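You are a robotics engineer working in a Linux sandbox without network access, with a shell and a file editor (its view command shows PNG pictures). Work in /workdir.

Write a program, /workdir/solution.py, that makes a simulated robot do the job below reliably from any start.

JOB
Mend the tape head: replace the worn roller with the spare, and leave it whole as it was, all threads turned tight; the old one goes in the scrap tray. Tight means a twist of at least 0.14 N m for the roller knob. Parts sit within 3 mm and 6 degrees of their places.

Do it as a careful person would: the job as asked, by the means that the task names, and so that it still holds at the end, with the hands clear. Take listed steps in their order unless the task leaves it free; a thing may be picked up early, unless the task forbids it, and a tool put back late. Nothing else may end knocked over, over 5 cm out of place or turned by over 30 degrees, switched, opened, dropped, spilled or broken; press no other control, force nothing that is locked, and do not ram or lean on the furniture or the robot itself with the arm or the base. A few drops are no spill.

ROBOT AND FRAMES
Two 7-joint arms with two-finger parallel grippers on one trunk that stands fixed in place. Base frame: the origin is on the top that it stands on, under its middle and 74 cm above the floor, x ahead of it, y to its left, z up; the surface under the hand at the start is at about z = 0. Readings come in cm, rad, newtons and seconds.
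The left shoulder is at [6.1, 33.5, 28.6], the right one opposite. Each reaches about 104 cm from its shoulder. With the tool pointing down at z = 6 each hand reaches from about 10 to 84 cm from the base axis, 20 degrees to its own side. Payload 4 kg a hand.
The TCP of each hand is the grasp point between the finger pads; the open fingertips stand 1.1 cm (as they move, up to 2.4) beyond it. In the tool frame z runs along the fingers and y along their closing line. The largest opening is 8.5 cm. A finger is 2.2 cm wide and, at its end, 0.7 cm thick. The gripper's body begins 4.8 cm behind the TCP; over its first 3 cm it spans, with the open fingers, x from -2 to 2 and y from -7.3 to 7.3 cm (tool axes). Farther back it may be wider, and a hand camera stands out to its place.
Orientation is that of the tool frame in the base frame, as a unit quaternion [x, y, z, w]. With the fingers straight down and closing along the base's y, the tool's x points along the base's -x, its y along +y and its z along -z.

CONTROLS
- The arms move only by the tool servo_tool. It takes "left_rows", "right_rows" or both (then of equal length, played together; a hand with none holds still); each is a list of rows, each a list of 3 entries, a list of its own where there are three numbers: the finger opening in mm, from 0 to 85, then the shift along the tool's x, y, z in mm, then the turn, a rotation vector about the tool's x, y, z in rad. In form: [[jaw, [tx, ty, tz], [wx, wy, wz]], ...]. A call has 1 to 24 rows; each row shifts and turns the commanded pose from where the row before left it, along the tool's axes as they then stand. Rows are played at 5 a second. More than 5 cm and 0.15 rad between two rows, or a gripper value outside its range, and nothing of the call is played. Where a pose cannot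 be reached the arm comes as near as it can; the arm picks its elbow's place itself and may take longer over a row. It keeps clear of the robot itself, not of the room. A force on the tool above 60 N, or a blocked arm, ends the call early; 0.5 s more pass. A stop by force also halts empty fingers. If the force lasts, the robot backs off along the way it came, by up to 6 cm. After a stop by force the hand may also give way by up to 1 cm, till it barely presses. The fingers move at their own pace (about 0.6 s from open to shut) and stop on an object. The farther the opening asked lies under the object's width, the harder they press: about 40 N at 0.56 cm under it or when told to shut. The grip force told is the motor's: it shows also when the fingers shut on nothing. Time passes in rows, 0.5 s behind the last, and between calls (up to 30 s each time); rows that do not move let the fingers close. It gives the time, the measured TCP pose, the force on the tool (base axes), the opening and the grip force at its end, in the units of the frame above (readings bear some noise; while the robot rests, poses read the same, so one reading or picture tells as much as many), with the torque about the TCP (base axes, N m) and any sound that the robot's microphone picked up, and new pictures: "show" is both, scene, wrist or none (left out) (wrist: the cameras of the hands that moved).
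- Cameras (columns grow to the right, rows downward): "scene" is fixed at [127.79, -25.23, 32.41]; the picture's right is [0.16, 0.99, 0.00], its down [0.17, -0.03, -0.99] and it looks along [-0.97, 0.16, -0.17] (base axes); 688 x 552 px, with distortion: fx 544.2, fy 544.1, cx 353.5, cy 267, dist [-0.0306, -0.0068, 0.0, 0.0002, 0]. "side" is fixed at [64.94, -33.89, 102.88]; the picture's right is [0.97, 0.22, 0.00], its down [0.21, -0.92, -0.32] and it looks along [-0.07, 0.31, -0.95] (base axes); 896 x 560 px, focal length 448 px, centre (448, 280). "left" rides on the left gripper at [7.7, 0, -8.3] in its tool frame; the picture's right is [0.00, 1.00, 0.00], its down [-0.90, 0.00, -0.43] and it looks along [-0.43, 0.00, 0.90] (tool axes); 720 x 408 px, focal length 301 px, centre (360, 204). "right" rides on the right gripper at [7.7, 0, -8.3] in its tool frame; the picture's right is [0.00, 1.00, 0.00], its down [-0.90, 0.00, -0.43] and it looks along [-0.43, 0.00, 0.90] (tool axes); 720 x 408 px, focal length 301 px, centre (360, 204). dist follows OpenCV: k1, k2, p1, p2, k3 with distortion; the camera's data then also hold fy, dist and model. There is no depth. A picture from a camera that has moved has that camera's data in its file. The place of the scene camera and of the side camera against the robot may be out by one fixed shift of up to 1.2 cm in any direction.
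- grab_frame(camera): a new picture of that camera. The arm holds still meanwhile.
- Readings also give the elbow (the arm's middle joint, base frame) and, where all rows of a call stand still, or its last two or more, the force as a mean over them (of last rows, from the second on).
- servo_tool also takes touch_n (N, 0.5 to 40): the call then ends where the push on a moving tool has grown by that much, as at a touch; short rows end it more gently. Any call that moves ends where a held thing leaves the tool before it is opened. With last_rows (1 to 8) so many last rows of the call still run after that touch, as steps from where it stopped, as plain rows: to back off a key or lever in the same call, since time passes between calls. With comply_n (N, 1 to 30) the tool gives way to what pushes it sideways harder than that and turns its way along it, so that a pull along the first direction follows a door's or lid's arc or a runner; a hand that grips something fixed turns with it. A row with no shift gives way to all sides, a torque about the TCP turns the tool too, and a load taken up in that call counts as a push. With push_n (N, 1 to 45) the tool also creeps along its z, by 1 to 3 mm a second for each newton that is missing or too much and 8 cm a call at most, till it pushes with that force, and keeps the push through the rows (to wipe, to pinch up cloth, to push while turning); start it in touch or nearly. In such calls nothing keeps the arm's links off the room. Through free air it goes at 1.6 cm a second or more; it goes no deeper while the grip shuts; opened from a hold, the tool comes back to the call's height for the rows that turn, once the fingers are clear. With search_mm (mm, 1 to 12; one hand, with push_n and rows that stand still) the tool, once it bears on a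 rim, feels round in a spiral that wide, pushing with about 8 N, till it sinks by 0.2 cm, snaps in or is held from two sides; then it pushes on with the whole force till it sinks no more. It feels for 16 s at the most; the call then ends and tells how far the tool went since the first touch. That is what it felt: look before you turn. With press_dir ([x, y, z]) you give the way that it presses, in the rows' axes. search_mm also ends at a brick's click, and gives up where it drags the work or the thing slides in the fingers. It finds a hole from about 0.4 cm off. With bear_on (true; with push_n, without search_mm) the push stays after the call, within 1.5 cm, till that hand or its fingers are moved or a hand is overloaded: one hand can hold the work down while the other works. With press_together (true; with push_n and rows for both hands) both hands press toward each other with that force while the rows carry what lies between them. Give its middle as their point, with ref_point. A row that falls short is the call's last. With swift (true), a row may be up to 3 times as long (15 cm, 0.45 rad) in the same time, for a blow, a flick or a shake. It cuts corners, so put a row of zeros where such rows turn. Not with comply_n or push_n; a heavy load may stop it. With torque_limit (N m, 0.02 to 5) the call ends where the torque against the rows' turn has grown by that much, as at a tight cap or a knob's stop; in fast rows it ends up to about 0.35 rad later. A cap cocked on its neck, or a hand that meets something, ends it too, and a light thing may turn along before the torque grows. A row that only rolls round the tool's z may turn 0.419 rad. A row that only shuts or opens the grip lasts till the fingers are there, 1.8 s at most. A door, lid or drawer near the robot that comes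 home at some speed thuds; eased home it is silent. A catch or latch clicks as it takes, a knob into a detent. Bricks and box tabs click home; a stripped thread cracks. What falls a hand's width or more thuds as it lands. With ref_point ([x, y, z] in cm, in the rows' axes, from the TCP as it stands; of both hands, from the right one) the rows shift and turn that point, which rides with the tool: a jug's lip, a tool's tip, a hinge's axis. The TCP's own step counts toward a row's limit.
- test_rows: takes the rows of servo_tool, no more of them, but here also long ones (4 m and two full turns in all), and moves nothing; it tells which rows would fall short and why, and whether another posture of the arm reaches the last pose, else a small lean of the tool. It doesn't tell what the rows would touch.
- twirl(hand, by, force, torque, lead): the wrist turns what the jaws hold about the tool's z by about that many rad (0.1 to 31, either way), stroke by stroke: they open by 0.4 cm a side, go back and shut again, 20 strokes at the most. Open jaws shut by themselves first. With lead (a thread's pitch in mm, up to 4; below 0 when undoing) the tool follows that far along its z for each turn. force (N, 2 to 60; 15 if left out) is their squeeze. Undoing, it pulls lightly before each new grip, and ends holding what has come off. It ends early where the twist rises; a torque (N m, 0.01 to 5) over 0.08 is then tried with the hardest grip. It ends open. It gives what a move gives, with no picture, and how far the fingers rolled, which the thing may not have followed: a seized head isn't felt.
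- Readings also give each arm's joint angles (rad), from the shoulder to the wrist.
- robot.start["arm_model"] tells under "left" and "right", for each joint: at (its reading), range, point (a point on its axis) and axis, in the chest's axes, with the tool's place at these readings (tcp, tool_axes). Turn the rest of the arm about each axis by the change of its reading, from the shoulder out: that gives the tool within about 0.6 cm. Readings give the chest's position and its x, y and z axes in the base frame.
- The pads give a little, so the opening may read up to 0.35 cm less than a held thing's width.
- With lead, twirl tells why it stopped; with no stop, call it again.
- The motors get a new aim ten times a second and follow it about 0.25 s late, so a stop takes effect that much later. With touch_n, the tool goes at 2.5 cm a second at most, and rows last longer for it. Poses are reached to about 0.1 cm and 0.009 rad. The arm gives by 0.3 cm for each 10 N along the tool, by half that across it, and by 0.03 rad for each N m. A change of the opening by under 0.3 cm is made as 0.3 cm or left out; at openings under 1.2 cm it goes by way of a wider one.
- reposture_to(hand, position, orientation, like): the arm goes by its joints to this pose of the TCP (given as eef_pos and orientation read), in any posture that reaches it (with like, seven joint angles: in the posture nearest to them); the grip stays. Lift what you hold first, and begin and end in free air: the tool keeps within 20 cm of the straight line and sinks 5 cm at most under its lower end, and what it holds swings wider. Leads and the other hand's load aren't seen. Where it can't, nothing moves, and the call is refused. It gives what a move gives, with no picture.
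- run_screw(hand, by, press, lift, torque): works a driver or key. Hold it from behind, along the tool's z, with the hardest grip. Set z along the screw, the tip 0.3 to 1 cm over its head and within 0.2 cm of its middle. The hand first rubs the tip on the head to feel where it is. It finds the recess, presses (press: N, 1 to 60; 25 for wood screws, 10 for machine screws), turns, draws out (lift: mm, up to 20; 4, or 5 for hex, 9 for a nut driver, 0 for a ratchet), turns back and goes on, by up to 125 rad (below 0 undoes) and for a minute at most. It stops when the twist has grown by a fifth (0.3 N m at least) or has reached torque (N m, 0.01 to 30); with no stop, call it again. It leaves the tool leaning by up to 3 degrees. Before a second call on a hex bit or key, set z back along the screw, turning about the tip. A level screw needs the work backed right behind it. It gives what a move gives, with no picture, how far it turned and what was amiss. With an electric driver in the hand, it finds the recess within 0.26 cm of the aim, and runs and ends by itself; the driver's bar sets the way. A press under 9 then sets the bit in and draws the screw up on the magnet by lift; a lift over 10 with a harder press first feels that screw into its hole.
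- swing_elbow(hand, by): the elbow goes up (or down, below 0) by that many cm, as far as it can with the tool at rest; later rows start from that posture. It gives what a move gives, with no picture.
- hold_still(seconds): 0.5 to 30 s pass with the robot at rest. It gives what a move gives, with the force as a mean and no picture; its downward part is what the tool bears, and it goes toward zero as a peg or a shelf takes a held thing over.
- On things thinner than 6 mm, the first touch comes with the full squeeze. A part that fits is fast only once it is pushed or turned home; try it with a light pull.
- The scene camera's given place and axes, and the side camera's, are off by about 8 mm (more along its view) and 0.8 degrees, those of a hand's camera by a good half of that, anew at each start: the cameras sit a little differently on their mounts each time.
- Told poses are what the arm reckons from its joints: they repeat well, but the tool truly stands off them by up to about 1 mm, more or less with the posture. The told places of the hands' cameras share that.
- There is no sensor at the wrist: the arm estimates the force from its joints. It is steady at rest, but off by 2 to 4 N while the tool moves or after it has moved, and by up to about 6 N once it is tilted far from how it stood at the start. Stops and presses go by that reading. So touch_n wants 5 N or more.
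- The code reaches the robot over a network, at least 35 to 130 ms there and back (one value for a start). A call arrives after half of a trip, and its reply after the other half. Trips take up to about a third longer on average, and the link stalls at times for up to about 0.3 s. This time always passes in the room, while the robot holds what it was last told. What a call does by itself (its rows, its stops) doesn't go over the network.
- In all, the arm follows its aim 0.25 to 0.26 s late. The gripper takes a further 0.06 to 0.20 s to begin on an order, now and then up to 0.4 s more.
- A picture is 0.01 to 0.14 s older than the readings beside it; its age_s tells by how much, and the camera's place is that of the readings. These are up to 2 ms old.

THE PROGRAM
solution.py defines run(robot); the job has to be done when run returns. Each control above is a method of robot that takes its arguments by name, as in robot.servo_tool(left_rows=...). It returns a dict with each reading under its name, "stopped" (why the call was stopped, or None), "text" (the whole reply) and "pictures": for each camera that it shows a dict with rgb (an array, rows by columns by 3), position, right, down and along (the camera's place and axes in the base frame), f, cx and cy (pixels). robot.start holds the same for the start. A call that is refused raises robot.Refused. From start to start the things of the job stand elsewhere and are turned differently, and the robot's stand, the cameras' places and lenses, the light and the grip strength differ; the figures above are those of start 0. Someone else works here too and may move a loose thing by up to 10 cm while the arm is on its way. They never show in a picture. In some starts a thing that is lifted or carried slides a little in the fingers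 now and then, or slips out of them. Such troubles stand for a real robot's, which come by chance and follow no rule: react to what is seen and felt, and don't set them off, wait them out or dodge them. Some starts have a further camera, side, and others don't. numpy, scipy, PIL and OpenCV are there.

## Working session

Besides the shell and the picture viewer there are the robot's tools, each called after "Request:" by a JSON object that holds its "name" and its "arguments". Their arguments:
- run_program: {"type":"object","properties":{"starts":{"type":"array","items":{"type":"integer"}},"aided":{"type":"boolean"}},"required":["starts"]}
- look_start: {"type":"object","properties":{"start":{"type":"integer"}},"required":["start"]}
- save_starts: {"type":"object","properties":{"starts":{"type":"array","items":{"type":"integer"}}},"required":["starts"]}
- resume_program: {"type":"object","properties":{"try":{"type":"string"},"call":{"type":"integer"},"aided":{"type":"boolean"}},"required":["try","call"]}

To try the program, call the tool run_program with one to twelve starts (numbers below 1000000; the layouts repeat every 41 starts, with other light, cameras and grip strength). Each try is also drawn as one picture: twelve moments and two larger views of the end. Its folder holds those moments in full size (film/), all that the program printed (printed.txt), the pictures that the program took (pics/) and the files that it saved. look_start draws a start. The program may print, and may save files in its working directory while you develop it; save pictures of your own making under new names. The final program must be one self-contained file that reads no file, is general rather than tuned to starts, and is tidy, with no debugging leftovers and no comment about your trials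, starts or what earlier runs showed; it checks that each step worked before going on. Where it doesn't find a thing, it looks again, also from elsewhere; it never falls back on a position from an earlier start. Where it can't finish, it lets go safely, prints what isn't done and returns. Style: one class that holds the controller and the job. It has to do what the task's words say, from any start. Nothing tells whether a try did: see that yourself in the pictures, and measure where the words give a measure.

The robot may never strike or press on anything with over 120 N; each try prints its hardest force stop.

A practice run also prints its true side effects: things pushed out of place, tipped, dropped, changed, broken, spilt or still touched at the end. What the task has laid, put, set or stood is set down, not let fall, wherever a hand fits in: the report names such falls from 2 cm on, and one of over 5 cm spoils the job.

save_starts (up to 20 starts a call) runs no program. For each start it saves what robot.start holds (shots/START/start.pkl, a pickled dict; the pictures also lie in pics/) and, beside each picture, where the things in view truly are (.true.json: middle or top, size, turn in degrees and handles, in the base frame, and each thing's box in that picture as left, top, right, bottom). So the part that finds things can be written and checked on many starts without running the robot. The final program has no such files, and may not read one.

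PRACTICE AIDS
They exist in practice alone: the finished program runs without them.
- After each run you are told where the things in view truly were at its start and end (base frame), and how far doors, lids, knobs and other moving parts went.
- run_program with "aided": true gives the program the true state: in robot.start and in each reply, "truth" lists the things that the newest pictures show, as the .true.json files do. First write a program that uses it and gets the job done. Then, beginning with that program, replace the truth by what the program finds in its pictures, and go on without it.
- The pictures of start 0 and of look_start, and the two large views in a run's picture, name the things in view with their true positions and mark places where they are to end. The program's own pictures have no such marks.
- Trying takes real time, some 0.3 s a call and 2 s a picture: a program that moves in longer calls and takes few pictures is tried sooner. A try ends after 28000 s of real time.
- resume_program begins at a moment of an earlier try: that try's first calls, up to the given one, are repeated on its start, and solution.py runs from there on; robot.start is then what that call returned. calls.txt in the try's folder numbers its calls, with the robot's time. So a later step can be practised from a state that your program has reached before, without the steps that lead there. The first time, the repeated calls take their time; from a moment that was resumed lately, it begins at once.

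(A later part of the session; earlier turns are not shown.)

```bash
cd /workdir && ls && cat mk.sh && sed -n 1,420p main.py
```

```text
__pycache__
ctx.py
dev
e1.py
e2.py
e3.py
e4.py
e5.py
ed.py
lg.py
main.py
mk.sh
mont.py
pics
pm.py
rp.py
runs
shots
solution.py
start0
t1.py
t10.py
t11.py
t12.py
t13.py
t2.py
t3.py
t4.py
t5.py
t6.py
t7.py
t8.py
t9.py
tab.py
tr.py
v
#!/bin/sh
cd /workdir
if [ "$1" = dev ]; then cat main.py dev/spy.py $2 > solution.py; else cp main.py solution.py; fi
python3 -m py_compile solution.py
"""Mends a tape head: the worn roller goes to the scrap tray and the spare takes its place.

Lengths are in cm and angles in rad. Everything is found with the hand cameras.
"""
from itertools import permutations, product
from types import SimpleNamespace

import cv2
import numpy as np
from scipy.ndimage import gaussian_filter1d
from scipy.optimize import least_squares
from scipy.spatial.transform import Rotation

UP = np.array([0.0, 0.0, 1.0])
AROUND = np.linspace(0, 2 * np.pi, 48, endpoint=False)

# The loose parts. A part's pose is the centre of its top and its axis. "grip" is the TCP's height
# over the top, "rings" the radii of the bright rings on its top and, if that differs, its foot, and
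# "blend" the mix of red, green and blue in which they stand out. The coloured "body" reaches that
# far down and looks the same either way up; "outline" gives its circles as (depth, radius).
ROLLER = dict(width=4.0, length=5.0, grip=-1.5, rings=(0.872,), blend=(0, 0, 1),
              body=5.0, outline=((0.15, 1.97), (4.85, 1.97)))
PARTS = {
    "knob": SimpleNamespace(width=2.85, length=1.7, grip=0.9, rings=(0.555, 0.86), blend=(1, -0.5, 0),
                            body=1.15, outline=((0, 1.1), (0.12, 1.43), (1.03, 1.43), (1.15, 1.1))),
    "spare": SimpleNamespace(**ROLLER),
    "worn roller": SimpleNamespace(**ROLLER),
}
ORANGE_BLEND = (0.3, 1, -1.3)
TRAY_LENGTH, TRAY_WIDTH, TRAY_RIM, TRAY_FLOOR = 15.0, 11.0, 3.0, 0.4
LEAFLET_HEIGHT = 27.0

# The tape head, from the worn roller's axle: x toward the wiping roller, y toward the plate.
ROLLER_SPACING = 17.0
SEAT, STUD_TOP, KNOB_TOP = 1.8, 7.7, 8.6
PITCH_MM = 1.0
TIGHT = 0.14
RED_ARMS = ((2.3, 4.6, 1.8), (14.7, 4.6, 1.8))
HUB = (8.5, 11.8, 8.0)
# Obstacles are upright cylinders: (x, y, radius, height).
HEAD_BODY = ((17, 0, 1.6, 8.6), (-1, 7.8, 0.8, 7.5), (18, 7.8, 0.8, 7.5), (8.5, 13.5, 4.7, 9.3),
             (3.6, 7.3, 1.2, 2.6), (13.4, 7.3, 1.2, 2.6), (0.3, 0.6, 1.5, 1.8), (1.8, 3.6, 1.6, 1.8),
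             (15.2, 3.6, 1.6, 1.8), (-0.5, 6, 4.5, 0.8), (5.5, 6, 4, 0.8), (11.5, 6, 4, 0.8),
             (17.5, 6, 4.5, 0.8))
TRUNK = ((6, 33, 5.5, 35), (6, -33, 5.5, 35), (0, 0, 5, 10), (3.5, 0, 3, 10), (-2.5, 0, 4, 100))

# The arm. Fingers and hand are spheres (x, y, z, radius) in the tool frame; a finger's y counts
# from its pad.
UPPER_ARM, FOREARM, WRIST, FINGERTIPS = 42.1, 31.4, 31.0, 2.3
FINGER = ((0.55, 0.35, 1.5, 0.6), (-0.55, 0.35, 1.5, 0.6), (0.5, 0.6, 0.0, 0.8), (-0.5, 0.6, 0.0, 0.8),
          (0, 1.3, -1.8, 1.5), (0, 2.1, -4.0, 1.8))
HAND = ((0, 4.6, -6.8, 2.0), (0, -4.6, -6.8, 2.0), (0, 0, -7, 2.3), (0, 0, -11.5, 4.0), (7.2, 0, -10, 2.8),
        (0, 0, -17, 4.7), (0, 0, -24, 4.7), (0, 0, -31, 5.0))
TURNS = np.linspace(-2.2, 2.2, 45)
LEANS = np.linspace(-0.7, 1.4, 22)
OPEN_MM, PLAY_MM = 85.0, 16.0
ROOM, SLIDE = 1.8, 1.4

# Places to look from: (reach from the shoulder, bearing toward the other arm, lean).
LOOKOUTS = ((36, 0.75, -0.1), (41, 0.28, 0.0), (41, 0.28, 0.7), (55, 0.5, 0.7))
DETOURS = ((42, 0.7), (42, 0.0), (60, 0.4))
HIGH, HOVER, LOW = 42.0, 14.0, 8.0
CELLS = np.stack(np.meshgrid(np.arange(-15.0, 125), np.arange(-70.0, 70), indexing="ij"), -1)


class TapeHeadRepair:
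    """The controller and the job. A step that goes wrong raises RuntimeError and is tried again."""

    def __init__(self, robot):
        self.robot = robot
        self.reading = robot.start
        self.hand = "right"
        self.jaw = OPEN_MM
        self.held = None
        self.mount_error = {"left": np.zeros(6), "right": np.zeros(6)}
        self.span = {name: part.width for name, part in PARTS.items()}
        self.places = {}
        self.fixtures = list(TRUNK)
        self.dead_ends = []
        self.mat = self.axle = self.wiper = self.tray = None

    # ---------------------------------------------------------------- the job

    def run(self):
        steps = (("find the tape head, the spare and the tray", self.survey),
                 ("measure the tape head", self.measure_head),
                 ("unscrew the knob", self.unscrew_knob),
                 ("set the knob aside", self.park_knob),
                 ("put the worn roller in the tray", self.scrap_worn_roller),
                 ("fit the spare", self.fit_spare),
                 ("screw the knob tight", self.fit_knob))
        for index, (_, step) in enumerate(steps):
            if not self.attempt(step):
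                print("Not done: " + "; ".join(text for text, _ in steps[index:]) + ".")
                break
        else:
            print("The tape head is mended.")
        self.attempt(self.withdraw)

    def attempt(self, step, tries=12):
        for number in range(tries):
            try:
                if number:
                    self.back_off()
                step()
                return True
            except (RuntimeError, self.robot.Refused) as trouble:
                print(f"{step.__name__}: {trouble}")
        return False

    def survey(self):
        """Looks the table over with both hands and picks the one that will do the work."""
        hands = ("left", "right")
        for self.hand in hands:
            self.move(self.level(self.pose()[0], HIGH))
        for self.hand in hands:
            self.unfold()
        views = []
        for turn in (0.0, 0.8, -0.8):
            for self.hand in hands:
                views += self.scan((turn,))
                self.travel(self.lookout(38, -0.95), 0.0, 0.0)
            head, self.tray = self.find_head(views), self.find_tray(views)
            spares = [place for view in views for place in self.sightings(view, "spare")]
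            if head and self.tray and spares:
                break
        else:
            raise RuntimeError("not everything is in view")
        self.axle, self.wiper = head
        self.places["spare"] = max(spares, key=lambda a: sum(np.linalg.norm(a - b) < 3 for b in spares))
        self.map_table(views)
        behind = self.on_head((ROLLER_SPACING / 2, 30, 0))
        self.hand = min(hands, key=lambda hand: np.linalg.norm(self.places["spare"] - self.shoulder(hand))
                        - np.linalg.norm(behind - self.shoulder(hand)))
        self.fixtures += [(*self.shoulder(hand)[:2], 7.5, 75) for hand in hands if hand != self.hand]

    def measure_head(self):
        """Finds the axle, and how the camera really sits on the hand, from several views of the knob."""
        sights = []
        for turn, height, shift in ((0, 21, 0), (1.5, 17, 3), (1.5, 12.5, 0), (0, 12.5, 0),
                                    (-1.5, 12.5, 0), (-1.5, 17, -3)):
            self.travel(self.level(self.axle + shift, height), turn, 0.0)
            view = self.look()
            ring = self.find_ring([view], "knob", self.level(self.axle, KNOB_TOP))
            if ring:
                sights.append((view, self.project(view, ring.top)))
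                self.axle = self.level(self.cast(view, sights[-1][1], KNOB_TOP), 0)
        if len(sights) < 4:
            raise RuntimeError("the knob is not seen well")

        def misfit(x):
            errors = [self.project(self.mounted(view, x[:6]), x[6:]) - pixel for view, pixel in sights]
            return np.r_[np.ravel(errors) / 0.5, x[:3] / 0.4, x[3:6] / 0.008, (x[8] - KNOB_TOP) / 0.05]

        fit = least_squares(misfit, np.r_[np.zeros(6), self.level(self.axle, KNOB_TOP)], loss="soft_l1")
        if np.abs(fit.fun[:2 * len(sights)]).mean() > 2:
            raise RuntimeError("the views of the knob disagree")
        self.mount_error[self.hand], self.axle = fit.x[:6], self.level(fit.x[6:], 0)
        self.hover(self.wiper)
        view = self.look()
        ring = self.find_ring([view], "knob", self.level(self.wiper, KNOB_TOP))
        if not ring:
            raise RuntimeError("the wiping roller is not seen")
        self.wiper = self.level(self.cast(view, self.project(view, ring.top), KNOB_TOP), 0)
        self.fixtures += [(*self.on_head((x, y, 0))[:2], radius, top) for x, y, radius, top in HEAD_BODY]
        self.places["knob"] = self.level(self.axle, KNOB_TOP - PARTS["knob"].length / 2)
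        self.places["worn roller"] = self.axle

    def unscrew_knob(self):
        for _ in range(6):
            self.straddle_knob()
            self.act("twirl", hand=self.hand, by=-13.0, lead=-PITCH_MM)
            if self.gap() < PARTS["knob"].width + 0.4:
                break
        else:
            raise RuntimeError("the knob does not come off")
        self.squeeze("knob")
        tcp = self.pose()[0]
        if self.move(tcp + 2.5 * UP, step=0.3, touch_n=10) and self.grips("knob"):
            raise RuntimeError("the knob is still on its thread")
        self.carry("knob", SimpleNamespace(top=self.pose()[0] - 0.5 * UP, axis=UP))

    def park_knob(self):
        if not self.holding():
            if np.linalg.norm((self.locate("knob").top - self.axle)[:2]) > 8:
                return
            self.pick("knob")
        self.set_aside()
        self.locate("knob")

    def scrap_worn_roller(self):
        name = "worn roller"
        self.locate_tray()
        if not self.holding():
            if self.places[name] is self.axle:
                self.pull_worn_roller()
            elif self.in_tray(self.locate(name)):
                return
            else:
                self.pick(name)
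        self.carry_to(self.tray.centre + 3.5 * UP, LEANS)
        tray = self.find_tray([self.look()])
        if tray and np.linalg.norm(tray.centre - self.tray.centre) > 3:
            self.locate_tray()
            self.carry_to(self.tray.centre + 3.5 * UP, LEANS)
        self.set_down(TRAY_FLOOR)
        self.locate_tray()
        if not self.in_tray(self.locate(name)):
            raise RuntimeError("the worn roller is not in the tray")

    def pull_worn_roller(self):
        """Draws the roller off its axle, with a lean of the hand that also reaches into the tray."""
        name, part = "worn roller", PARTS["worn roller"]
        top = self.level(self.axle, SEAT + part.length)
        place = top + part.grip * UP
        lean = self.stance(self.level(self.tray.centre, place[2])).lean
        stance = self.stance(place, self.opening(name), lean=lean, axle=False)
        self.reach(stance, self.opening(name))
        self.squeeze(name)
        if not self.grips(name):
            raise RuntimeError("the worn roller is not in the fingers")
        if self.move(place + 1.5 * UP, step=0.3, touch_n=12) and self.grips(name):
            raise RuntimeError("the worn roller is stuck")
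        self.carry(name, SimpleNamespace(top=top + self.pose()[0] - place, axis=UP))
        self.move(place + 8 * UP, step=0.8)

    def fit_spare(self):
        name, part = "spare", PARTS["spare"]
        if not self.holding() and self.by_axle(name) and self.seated(self.locate(name)):
            return
        self.fetch(name, 0.3)
        stance = self.stance(self.level(self.axle, SEAT + part.length + part.grip), self.opening(name),
                             lean=self.upright_lean(), axle=False, load=False)
        self.travel(stance.place + 10 * UP, stance.turn, stance.lean)
        self.align(STUD_TOP + 0.6)
        self.lower_to(SEAT - 0.3, 6)
        for _ in ("stud", "axle's shoulder"):
            if self.load_bottom() > STUD_TOP - 1.5:
                self.feel_in()
                self.lower_to(SEAT - 0.3, 6)
        if self.load_bottom() > SEAT + 0.4:
            self.lower_to(SEAT - 0.3, 14, comply_n=4)
        self.measure_load()
        if self.load_bottom() > SEAT + 1.5:
            raise RuntimeError("the spare does not go on the axle")
        self.release()
        if not self.seated(self.locate(name)):
            raise RuntimeError("the spare is not seated")

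    def fit_knob(self):
        on_stud = not self.holding() and self.by_axle("knob") and self.on_axle(self.locate("knob"))
        if not (on_stud or self.start_thread(feel=False) or self.start_thread(feel=True)):
            raise RuntimeError("the thread has not caught")
        for _ in range(6):
            self.straddle_knob()
            if self.act("twirl", hand=self.hand, by=13.0, lead=PITCH_MM, torque=0.3):
                break
        twist = self.snug_knob()
        knob = self.locate("knob")
        if not self.on_axle(knob) or knob.top[2] > KNOB_TOP + 0.2:
            raise RuntimeError("the knob is not down on its seat")
        if twist < 1.5 * TIGHT:
            raise RuntimeError("the knob is not tight")
        print(f"The knob held a twist of {twist:.2f} N m.")

    def start_thread(self, feel):
        """Sets the knob on the stud and turns it; tells by a light pull whether the thread has caught."""
        self.fetch("knob", 0.1)
        self.travel(self.level(self.axle, 13.0), 1.5, 0.0)
        self.align(STUD_TOP + 0.4)
        self.lower_to(STUD_TOP - 1.0, 5)
        if feel:
            self.feel_in()
        self.play([0.2] * 15, push_n=4)
        tcp = self.pose()[0]
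        self.move(tcp + 0.8 * UP, step=0.1, touch_n=8)
        self.check_load()
        if self.pose()[0][2] > tcp[2] + 0.35:
            self.move(tcp + 2.5 * UP)
            return False
        self.set_jaw(self.opening("knob"))
        self.held, self.places["knob"] = None, self.level(self.axle, KNOB_TOP - PARTS["knob"].length / 2)
        return True

    def snug_knob(self):
        """Turns the knob against its stop in small steps and returns the twist that it bore."""
        self.straddle_knob()
        self.squeeze("knob")
        twists = []
        while len(twists) < 30 and self.grips("knob") and (len(twists) < 4 or np.mean(twists[-4:]) < 2.5 * TIGHT):
            self.play([0.03])
            twists.append(self.reading[self.hand + "_torque"][2])
        self.set_jaw(self.opening("knob"))
        return max((np.mean(twists[k:k + 4]) for k in range(len(twists) - 3)), default=0.0)

    def straddle_knob(self):
        """Brings the open fingers round the knob on the axle."""
        place = self.level(self.axle, KNOB_TOP + PARTS["knob"].grip)
        if np.linalg.norm(self.pose()[0] - place) > 1.5:
            stance = SimpleNamespace(place=place, turn=0.0, lean=0.0)
            self.reach(stance, self.opening("knob"))
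        self.set_jaw(self.opening("knob"))
        self.follow(self.way(place, 0.0, 0.0))
        self.settle(place, self.attitude(place, 0.0, 0.0))

    def withdraw(self):
        """Leaves the hand empty and clear of the work."""
        if self.holding() and not self.attempt(self.set_aside, tries=3) and self.holding():
            self.lower_to(-4.0, 6)
            self.release()
        self.back_off()
        self.travel(self.lookout(41, 0.0), 0.0, 0.0)

    def by_axle(self, name):
        return np.linalg.norm((self.places[name] - self.axle)[:2]) < 4

    def on_axle(self, pose):
        return np.linalg.norm((pose.top - self.axle)[:2]) < 0.35 and pose.axis[2] > np.cos(0.15)

    def seated(self, pose):
        return self.on_axle(pose) and abs(pose.top[2] - PARTS["spare"].length - SEAT) < 0.3

    def in_tray(self, pose):
        offset = np.abs((self.middle("worn roller", pose) - self.tray.centre) @ self.tray.axes)
        return offset[0] < TRAY_LENGTH / 2 - 1 and offset[1] < TRAY_WIDTH / 2 - 1 and offset[2] < 3.5

    # ---------------------------------------------------------------- picking up and setting down

    def fetch(self, name, most_lean):
        """Takes a part so that it is upright while the hand leans by no more than most_lean."""
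        for _ in range(6):
            if not self.holding():
                self.pick(name)
            if -self.held.axis[2] >= np.cos(most_lean) and not self.rides_high():
                return
            self.set_aside()
        raise RuntimeError(f"the {name} cannot be taken upright")

    def pick(self, name):
        """Takes a loose part, standing or fallen, and looks again on the way in case it has moved."""
        for _ in range(5):
            pose = self.locate(name)
            stance, self.span[name] = self.grasp_stance(name, pose)
            axes = self.attitude(stance.place, stance.turn, stance.lean)
            self.set_jaw(stance.opening)
            self.travel(stance.place + 6 * UP, stance.turn, stance.lean)
            if self.has_moved(name, pose):
                continue
            if self.move(stance.place, step=0.5, touch_n=8):
                self.dead_ends.append((stance.place, axes))
            else:
                self.settle(stance.place, axes)
                if not self.has_moved(name, pose):
                    return self.lift(name, pose)
            self.move(stance.place + 6 * UP)
        raise RuntimeError(f"the fingers do not get round the {name}")

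    def lift(self, name, pose):
        """Closes gently, so that the part centres itself, and squeezes once it is off the table."""
        tcp = self.pose()[0]
        self.set_jaw(10 * self.span[name] + 5)
        self.set_jaw(10 * self.span[name] - 2)
        self.carry(name, pose)
        self.move(tcp + 0.6 * UP, step=0.3)
        self.squeeze(name)
        self.move(tcp + 3 * UP, step=1.0)
        self.measure_load()

    def grasp_stance(self, name, pose):
        """The best stance at a part, and the span gripped. A fallen part is taken so that a lean can right it."""
        part = PARTS[name]
        place = pose.top - pose.axis * part.body / 2
        tip = np.arccos(np.clip(pose.axis[2], -1, 1))
        heading = np.arctan2(pose.axis[1], pose.axis[0]) - self.bearing(place)
        ahead, left, back, right = self.wrap(heading + AROUND[::12])
        # A grasp is (what speaks against it, shift along the axis, turns, lean, depth, span).
        if tip < 0.2:
            place = pose.top + part.grip * UP
            grasps = [(0, 0, TURNS, 0.0, 0.0, part.width), (1.5, 0, TURNS, 0.0, 1.3, part.width)]
        elif tip > np.pi - 0.2:
            grasps = [(0, 0, TURNS, -0.6, 1.0, part.width)]
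        elif name == "knob":
            grasps = [(0, 0, (ahead,), max(-tip, -0.6), 1.0, part.width), (0, 0, (back,), min(tip, 1.0), 1.0, part.width)]
        else:
            grasps = [(abs(shift) / 2, shift, (ahead, back), lean, 1.0, part.width)
                      for shift in (0, 1.6, -1.6) for lean in ((-0.6, 1.0) if name == "spare" else (0.0,))]
            grasps.append((1.5, 0, (left, right), 0.0, 1.0, part.length))
        options = []
        for (against, shift, turns, lean, depth, span), play in product(grasps, (PLAY_MM, PLAY_MM / 2)):
            stance = self.stance(place + shift * pose.axis, 10 * span + play, turns, lean=lean, depth=depth,
                                 ignore=name, axle=not self.on_axle(pose), needed=False)
            if stance.room > -0.6:
                options.append((stance.score - against - (PLAY_MM - play) / 10, stance, span))
        if not options:
            raise RuntimeError(f"the hand cannot get to the {name}")
        return max(options, key=lambda option: option[0])[1:]

    def has_moved(self, name, pose):
        """Whether the mat shows well inside the part's outline."""
        points = self.outline(name, pose.top, pose.axis)
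        inward = points.mean(0) - points
        points += 0.6 * inward / np.linalg.norm(inward, axis=1, keepdims=True)
        return self.sample(self.look(), "mat", points).mean() > 0.05

    def reach(self, stance, opening):
        self.set_jaw(opening)
        self.travel(stance.place + 5 * UP, stance.turn, stance.lean)
        if self.move(stance.place, step=0.5, touch_n=8):
            raise RuntimeError("the fingers meet something")
        self.settle(stance.place, self.attitude(stance.place, stance.turn, stance.lean))

    def set_aside(self):
        """Sets the held part down on open mat nearby, upright if the hand can lean that far."""
        self.check_load()
        lean = self.upright_lean()
        cells = CELLS[::2, ::2][cv2.distanceTransform(self.mat, cv2.DIST_L2, 5)[::2, ::2] > 6]
        things = self.obstacles()
        room = (np.linalg.norm(cells[:, None] - things[:, :2], axis=2) - things[:, 2]).min(1)
        reach = np.linalg.norm(cells - self.shoulder()[:2], axis=1)
        cost = np.linalg.norm(cells - self.pose()[0][:2], axis=1) + 3 * np.maximum(12 - room, 0)
```

```bash
cd /workdir && sed -n 420,800p main.py
```

```text
        cost = np.linalg.norm(cells - self.pose()[0][:2], axis=1) + 3 * np.maximum(12 - room, 0)
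        usable = (room > 6) & (reach > 34) & (reach < 65) & (cells[:, 0] > self.shoulder()[0] + 3)
        for spot in self.level(cells[usable][np.argsort(cost[usable])], 2.0):
            if self.stance(spot, leans=(lean,), lean=lean, load=False, needed=False).score > 0.9:
                self.carry_to(spot, (lean,))
                return self.set_down(0.0)
        raise RuntimeError("there is no free place on the mat")

    def carry_to(self, spot, leans):
        """Brings the held part over a spot that the TCP can go down to, as nearly upright as the leans allow."""
        name = self.held.name
        stance = self.stance(spot, self.opening(name), leans=leans, lean=self.upright_lean(), load=False)
        axes = self.attitude(stance.place, stance.turn, stance.lean)
        middle = axes @ self.middle(name, self.held)
        self.travel(self.level(spot - middle, LOW), stance.turn, stance.lean)

    def set_down(self, floor):
        name = self.held.name
        self.measure_load()
        if not self.lower_to(floor - 4.0, 6):
            raise RuntimeError(f"the {name} does not touch down")
        self.measure_load()
        tcp, axes = self.pose()
        if min(self.load_bottom(), (tcp + FINGERTIPS * axes[:, 2])[2]) > floor + 1.2:
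            raise RuntimeError(f"something is under the {name}")
        self.release()

    def align(self, height):
        """Holds the part upright with its foot over the axle, going by how it really sits in the fingers."""
        name = self.held.name
        for _ in range(8):
            if not self.measure_load():
                raise RuntimeError(f"the {name} is not seen in the fingers")
            if self.rides_high():
                raise RuntimeError(f"the {name} has slid up in the fingers")
            tcp, axes = self.pose()
            top, axis = self.load_pose()
            righting = np.cross(axis, UP)
            if np.linalg.norm(righting) < (0.06 if name == "knob" else 0.015):
                righting, axis = np.zeros(3), UP
            foot = top - axis * PARTS[name].length
            goal = self.level(self.axle, height)
            if not righting.any() and np.linalg.norm((goal - foot)[:2]) < 0.06 and abs(height - foot[2]) < 0.2:
                return
            if np.linalg.norm((goal - foot)[:2]) > 0.5:
                goal[2] = max(height + 0.8, foot[2])
            righted = Rotation.from_rotvec(righting).as_matrix()
            self.move(goal + righted @ (tcp - foot), righted @ axes, step=0.5, touch_n=8)

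    def feel_in(self):
        """Rubs the held part round on the pin under it till its bore slips over."""
        self.play([0.0] * 3, push_n=5, search_mm=5, press_dir=(-UP @ self.pose()[1]).tolist())
        self.check_load()

    def lower_to(self, height, force, **options):
        """Lowers the held part's bottom to a height; tells whether it touched something on the way."""
        touched = self.move(self.pose()[0] + (height - self.load_bottom()) * UP, step=0.2, touch_n=force, **options)
        self.check_load()
        return touched

    def release(self):
        name = self.held.name
        top, axis = self.load_pose()
        self.set_jaw(10 * self.span[name] + 4)
        self.set_jaw(self.opening(name))
        self.held, self.places[name] = None, top - axis * PARTS[name].length / 2
        self.move(self.pose()[0] + 6 * UP, step=1.5)

    def back_off(self):
        """Frees the hand after a mishap; it keeps a loose part, and lets go of anything else."""
        self.act("hold_still", seconds=1.0)
        if not self.holding():
            self.set_jaw(min(max(10 * self.gap() + 14, 45), OPEN_MM))
        tcp = self.pose()[0]
        if tcp[2] < HOVER and self.move(self.level(tcp, HOVER), step=0.5, touch_n=15) and self.holding():
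            self.release()
        self.unwind()

    # ---------------------------------------------------------------- the part in the fingers

    def opening(self, name):
        return 10 * self.span[name] + PLAY_MM

    def squeeze(self, name):
        self.set_jaw(10 * self.span[name] - 8)

    def gap(self):
        return self.reading[self.hand + "_finger_gap"]

    def grips(self, name):
        """Whether something of the part's size keeps the fingers from closing."""
        return max(self.span[name] - 0.45, self.jaw / 10 + 0.3) < self.gap() < self.span[name] + 0.6

    def carry(self, name, pose):
        """Notes a part's pose in the tool frame. A roller's top is the end that is easier to turn up."""
        tcp, axes = self.pose()
        if name != "knob" and pose.axis @ axes @ (0.27, 0, -0.96) < 0:
            pose = self.turned_over(pose, PARTS[name].length)
        self.held = SimpleNamespace(name=name, top=(pose.top - tcp) @ axes, axis=pose.axis @ axes)
        self.places.pop(name, None)

    def holding(self):
        """Whether a part is still held; one that has slipped out is taken to be under the hand."""
        if self.held and not self.grips(self.held.name):
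            self.places[self.held.name] = self.level(self.pose()[0], 2.0)
            self.held = None
        return self.held is not None

    def check_load(self):
        if not self.holding():
            raise RuntimeError("the part is no longer in the fingers")

    def load_pose(self):
        tcp, axes = self.pose()
        return tcp + axes @ self.held.top, axes @ self.held.axis

    def load_bottom(self):
        part, (top, axis) = PARTS[self.held.name], self.load_pose()
        foot = top - part.length * axis + part.rings[-1] * self.spokes(axis, AROUND)
        return np.vstack([self.outline(self.held.name, top, axis), foot])[:, 2].min()

    def upright_lean(self):
        """The lean of the hand, of those that it can take, at which the held part is nearest to upright."""
        x, y, z = self.held.axis
        return np.clip(np.arctan2(x, -z), -0.6, 1.15) if abs(y) < 0.7 else 0.0

    def rides_high(self):
        """Whether the part sits so deep in the hand that the fingertips would land before it."""
        return self.held.top[2] < PARTS[self.held.name].grip - 0.65

    def measure_load(self):
        self.check_load()
        name, (top, axis) = self.held.name, self.load_pose()
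        pose = self.find_end([self.look()], name, top - axis * PARTS[name].length / 2, axis)
        if pose and np.linalg.norm(self.middle(name, pose) - self.pose()[0]) < PARTS[name].length / 2 + 3.2:
            self.carry(name, pose)
            return True
        return False

    # ---------------------------------------------------------------- finding things

    def locate(self, name):
        """A loose part's pose: looked for where it was last seen, then from further and further away."""
        for guess in self.guesses(name):
            pose = self.inspect(name, guess)
            if pose:
                self.places[name] = self.middle(name, pose)
                self.unwind()
                return pose
        raise RuntimeError(f"the {name} is nowhere to be seen")

    def guesses(self, name):
        yield self.places[name]
        self.hover(self.places[name], 2 * HOVER)
        yield from self.sightings(self.look(), name)
        for view in self.scan((0.0, 0.8, -0.8)):
            yield from self.sightings(view, name)

    def inspect(self, name, guess):
        """Measures a part from several sides: by its ring if it stands, else by its outline."""
        around = Rotation.from_rotvec(self.bearing(guess) * UP)
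        self.set_jaw(OPEN_MM)
        views, patches, misses = [], [], 0
        for offset in ((0, 4, 0), (0, -4, 0), (-6, 0, 0), (5, 0, 0), (0, -9, 0), (0, 9, 0)):
            if len(views) < 3 and misses < 3 and self.hover(guess + around.apply(offset)):
                view = self.look()
                near = [patch for patch in self.patches(view, name, guess[2]) if np.linalg.norm(patch.place - guess) < 3]
                if not near:
                    misses += 1
                    continue
                views.append(view)
                patches.append(max(near, key=lambda patch: len(patch.pixels)))
                if len(views) == 2 and (pose := self.find_end(views, name, guess)):
                    return pose
        pose = self.fit_outline(views, name, patches) if len(views) > 1 else None
        return pose and (self.find_end(views, name, self.middle(name, pose)) or pose)

    def locate_tray(self):
        for _ in range(4):
            centre = self.tray.centre
            self.hover(centre, HOVER + 4)
            tray = self.find_tray([self.look()]) or next(
                filter(None, (self.find_tray([view]) for view in self.scan((0.0, 0.8, -0.8)))), None)
            if not tray:
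                break
            self.tray = tray
            if np.linalg.norm(tray.centre - centre) < 2.5:
                return
        raise RuntimeError("the tray is not found")

    def find_head(self, views):
        """Two knobs the right way apart, with the red arms and the hub behind and a brown roller under the first."""
        knobs = [patch.place for view in views for patch in self.patches(view, "knob", KNOB_TOP - 0.3)]
        best, best_score = None, 4
        for first, second in permutations(knobs, 2):
            if abs(np.linalg.norm(second - first) - ROLLER_SPACING) < 1.5:
                pair = self.level(first, 0), self.level(second, 0)
                score = 0
                for view in views:
                    toward = self.level(view.at - first, 0)
                    flank = self.level(first, 4.5) + 2 * toward / np.linalg.norm(toward)
                    marks = [("red", self.on_head(point, *pair)) for point in RED_ARMS]
                    marks += [("dark", self.on_head(HUB, *pair)), ("worn roller", flank),
                              ("knob", first), ("knob", second)]
                    hits = sum(self.sample(view, colour, point) for colour, point in marks)
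                    score += hits if hits >= 3 else 0
                if score > best_score:
                    best, best_score = pair, score
        return best

    def find_tray(self, views):
        """The tray-sized rectangle that covers the most red and the least mat."""
        cells = self.level(CELLS, TRAY_RIM / 2)
        red, mat = (np.float32(np.any([self.sample(view, colour, cells) for view in views], 0)) for colour in ("red", "mat"))
        offsets = np.stack(np.meshgrid(*[np.arange(-12, 13)] * 2, indexing="ij"), -1)
        best, best_score = None, 0.35 * TRAY_LENGTH * TRAY_WIDTH
        for heading in np.linspace(0, np.pi, 24, endpoint=False):
            axes = Rotation.from_rotvec(heading * UP).as_matrix()
            beyond = (np.abs(offsets @ axes[:2, :2]) - (TRAY_LENGTH / 2, TRAY_WIDTH / 2)).max(-1)
            inside = np.float32(np.clip(0.5 - beyond, 0, 1))
            score = cv2.filter2D(red - mat * (1 - red), -1, inside) - cv2.filter2D(red, -1, (beyond < 2) - inside)
            if score.max() > best_score:
                best_score = score.max()
                best = SimpleNamespace(centre=self.level(CELLS[score == best_score][0], 0), axes=axes)
        return best

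    def map_table(self, views):
        """Notes where the mat is bare, and fences off the leaflet: the broad pale patch that hides it."""
        cells = self.level(CELLS, 0)
        mat, pale = (np.uint8(np.any([self.sample(view, colour, cells) for view in views], 0)) for colour in ("mat", "pale"))
        outlines, _ = cv2.findContours(cv2.morphologyEx(mat, cv2.MORPH_OPEN, np.ones((5, 5))),
                                       cv2.RETR_EXTERNAL, cv2.CHAIN_APPROX_SIMPLE)
        table = cv2.fillConvexPoly(np.zeros_like(mat), cv2.convexHull(max(outlines, key=cv2.contourArea)), 1)
        self.mat = mat & table
        hidden = pale & table & (1 - mat)
        core = cv2.morphologyEx(hidden, cv2.MORPH_OPEN, cv2.getStructuringElement(cv2.MORPH_ELLIPSE, (13, 13)))
        leaflet = hidden & cv2.dilate(core, np.ones((5, 5))) > 0
        plate = np.linalg.norm(cells - self.on_head((ROLLER_SPACING / 2, 5, 0)), axis=2) < 14.5
        self.fixtures += [(x, y, 1.0, LEAFLET_HEIGHT) for x, y in CELLS[::2, ::2][(leaflet & ~plate)[::2, ::2]]]

    def sightings(self, view, name):
        """Places of the patches that may be this part and not a print of it: on the mat, or near where it was."""
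        found = [(np.linalg.norm(patch.place - self.places.get(name, np.inf)), patch)
                 for patch in self.patches(view, name, PARTS[name].length / 2)]
        return [patch.place for distance, patch in sorted(found, key=lambda pair: pair[0])
                if patch.mat_around > 0.15 or distance < 15]

    def patches(self, view, name, height):
        """The patches of a part's colour that are about its size if they lie at this height."""
        count, labels, stats, centres = cv2.connectedComponentsWithStats(view.masks[name])
        found = []
        for label in range(1, count):
            place = self.cast(view, centres[label], height)
            depth = (place - view.at) @ view.axes[:, 2]
            width = np.sqrt(stats[label, cv2.CC_STAT_AREA] * 4 / np.pi) * depth / view.f
            other_knob = "knob" in self.places and np.linalg.norm(
                self.cast(view, centres[label], KNOB_TOP - 0.3)[:2] - self.wiper[:2]) < 1.5 and name == "knob"
            if 0.55 < width / PARTS[name].width < 2.2 and depth < 110 and not other_knob:
                patch = np.uint8(labels == label)
                around = cv2.dilate(patch, np.ones((11, 11))) > cv2.dilate(patch, np.ones((5, 5)))
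                found.append(SimpleNamespace(place=place, pixels=np.argwhere(patch)[:, ::-1],
                                             mat_around=view.masks["mat"][around].mean()))
        return found

    def find_end(self, views, name, middle, axis=UP):
        """A part's pose from the ring on the end that faces the camera. Unless held, it has to stand on end."""
        part = PARTS[name]
        facing = np.copysign(1, (views[0].at - middle) @ axis) * axis
        for end in range(len(part.rings))[::1 if facing @ axis > 0 else -1]:
            ring = self.find_ring(views, name, middle + part.length / 2 * facing, facing, end)
            if ring and (self.held or ring.axis[2] > np.cos(0.2)):
                pose = ring if self.held else SimpleNamespace(top=ring.top, axis=UP)
                return self.turned_over(pose, part.length) if end else pose
        return None

    def find_ring(self, views, name, top, axis=UP, end=0):
        """Fits the ring on an end of a part near the given pose; of a held spare also the far rim."""
        part, radius = PARTS[name], PARTS[name].rings[end]
        holes = [self.find_hole(view, name, top, radius * self.spokes(axis, AROUND)) for view in views]
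        if any(hole is None for hole in holes):
            return None

        def offsets(point):
            errors = [self.project(view, point) - hole for view, hole in zip(views, holes)]
            return np.r_[np.ravel(errors), 0.3 * (point - top)]

        def unpack(x):
            tilt = Rotation.from_rotvec(x[3:5] @ self.spokes(axis, np.array([0, np.pi / 2])))
            return x[:3], tilt.apply(axis), x[5]

        def misfit(x, edges):
            centre, normal, size = unpack(x)
            errors = [[(size - radius) / 2]]
            for view, depth, rim, rays in edges:
                middle = centre - depth * normal - view.at
                hits = rays * (middle @ normal / (rays @ normal))[:, None]
                errors.append(np.linalg.norm(hits - middle, axis=1) * (1 if rim else radius / size) - (rim or radius))
            return np.concatenate(errors)

        x = np.r_[least_squares(offsets, top).x, 0, 0, radius]
        for stage in range(5):
            centre, normal, size = unpack(x)
            spokes = self.spokes(normal, AROUND)
            edges = [(view, 0, None, self.edge_rays(view, centre, size * spokes, part.blend)) for view in views]
            outward = spokes @ (views[0].at - centre)
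            if name == "spare" and self.held and stage >= 3 and outward.max() > part.width:
                rim = spokes[np.argsort(outward)[-15:]] * part.width / 2
                rays = self.edge_rays(views[0], centre - part.length * normal, rim, ORANGE_BLEND)
                edges.append((views[0], part.length, part.width / 2, rays))
            fit = least_squares(misfit, x, args=(edges,), loss="cauchy", f_scale=0.02)
            x = fit.x
        centre, normal, size = unpack(x)
        sight = views[0].at - centre
        sound = np.median(np.abs(fit.fun)) < 0.03 and len(fit.fun) >= 20 * len(views)
        if sound and abs(size / radius - 1) < 0.12 and normal @ sight > 0.35 * np.linalg.norm(sight):
            return SimpleNamespace(top=centre, axis=normal)
        return None

    def find_hole(self, view, name, centre, spokes):
        """The pixel near a ring's centre round which the part's colour leaves a hole of the ring's shape."""
        expected = self.project(view, centre)
        rim = self.project(view, centre + spokes) - expected
        span = int(min(np.abs(rim).max(), 50)) * 2
        hole, face = (cv2.fillConvexPoly(np.zeros((2 * span + 1,) * 2, np.float32), np.int32(scale * rim + span + 0.5), 1)
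                      for scale in (1.0, 1.7))
        kernel = (face - hole) / max((face - hole).sum(), 1) - hole / max(hole.sum(), 1)
        match = cv2.filter2D(np.float32(view.masks[name]), -1, kernel)
        near = cv2.circle(np.zeros(match.shape, np.uint8), np.int32(expected).tolist(), 3 * span, 1, -1)
        _, best, _, pixel = cv2.minMaxLoc(match, near)
        return np.array(pixel, float) if best > 0.55 else None

    def edge_rays(self, view, centre, spokes, blend):
        """Rays to where the blend of colours falls off near the end of each spoke."""
        steps = np.linspace(0.65, 1.35, 41)
        pixels = np.float32(self.project(view, centre + spokes[:, None] * steps[:, None]))
        profiles = cv2.remap(view.rgb @ np.float32(blend), pixels[..., 0], pixels[..., 1], cv2.INTER_CUBIC,
                             borderMode=cv2.BORDER_REPLICATE)
        fall = -gaussian_filter1d(profiles, 2, axis=1, order=1, mode="nearest")
        strength = fall.max(1)
        weights = np.clip(fall - 0.6 * strength[:, None], 1e-9, None)
        rays = centre + spokes * (weights @ steps / weights.sum(1))[:, None] - view.at
        return rays[strength >= 0.4 * np.percentile(strength, 75)]

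    def fit_outline(self, views, name, patches):
        """The pose, over the table, at which the part's outline matches its patch in every view."""
        body = PARTS[name].body
        directions = np.stack([np.cos(AROUND[::3]), np.sin(AROUND[::3])])
        extents = [(patch.pixels @ directions).max(0) for patch in patches]

        def unpack(x):
            axis = Rotation.from_euler("ZY", x[3:]).apply(UP)
            return x[:3] + axis * body / 2, axis

        def misfit(x):
            points = self.outline(name, *unpack(x))
            errors = [(self.project(view, points) @ directions).max(0) for view in views] - np.array(extents)
            return np.r_[np.ravel(errors), [30 * min(points[:, 2].min(), 0)] * 8]

        def hub_shows(pose):
            hub = pose.top - 1.45 * pose.axis + 0.6 * self.spokes(pose.axis, AROUND)
            return sum(2 * self.sample(view, "brass", hub).sum() + self.sample(view, name, hub).sum() for view in views)

        middle = np.mean([patch.place for patch in patches], 0)
        fit = min((least_squares(misfit, np.r_[middle, heading, tip], loss="soft_l1", max_nfev=30)
                   for heading in AROUND[:24:6] for tip in (0.3, 1.5)), key=lambda fit: fit.cost)
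        if np.median(np.abs(fit.fun[:-8])) > 3:
            return None
        top, axis = unpack(fit.x)
        pose = SimpleNamespace(top=top, axis=axis)
        return max(pose, self.turned_over(pose, body), key=hub_shows if name == "knob" else lambda way: way.axis[2])

    # ---------------------------------------------------------------- the camera

    def look(self):
        picture = self.robot.grab_frame(camera=self.hand)["pictures"][self.hand]
        hue, sat, val = cv2.split(cv2.cvtColor(cv2.GaussianBlur(picture["rgb"], (0, 0), 0.8), cv2.COLOR_RGB2HSV))
        orange = (hue >= 7) & (hue <= 21) & (sat > 115) & ((val > 170) | (val + 1.4 * sat > 395))
        masks = {"mat": (hue >= 96) & (hue <= 112) & (sat > 110) & (val > 35),
                 "red": ((hue <= 6) | (hue >= 172)) & (sat > 120) & (val > 70),
                 "pale": (sat < 110) & (val > 90),
                 "dark": (sat < 130) & (val < 130),
```

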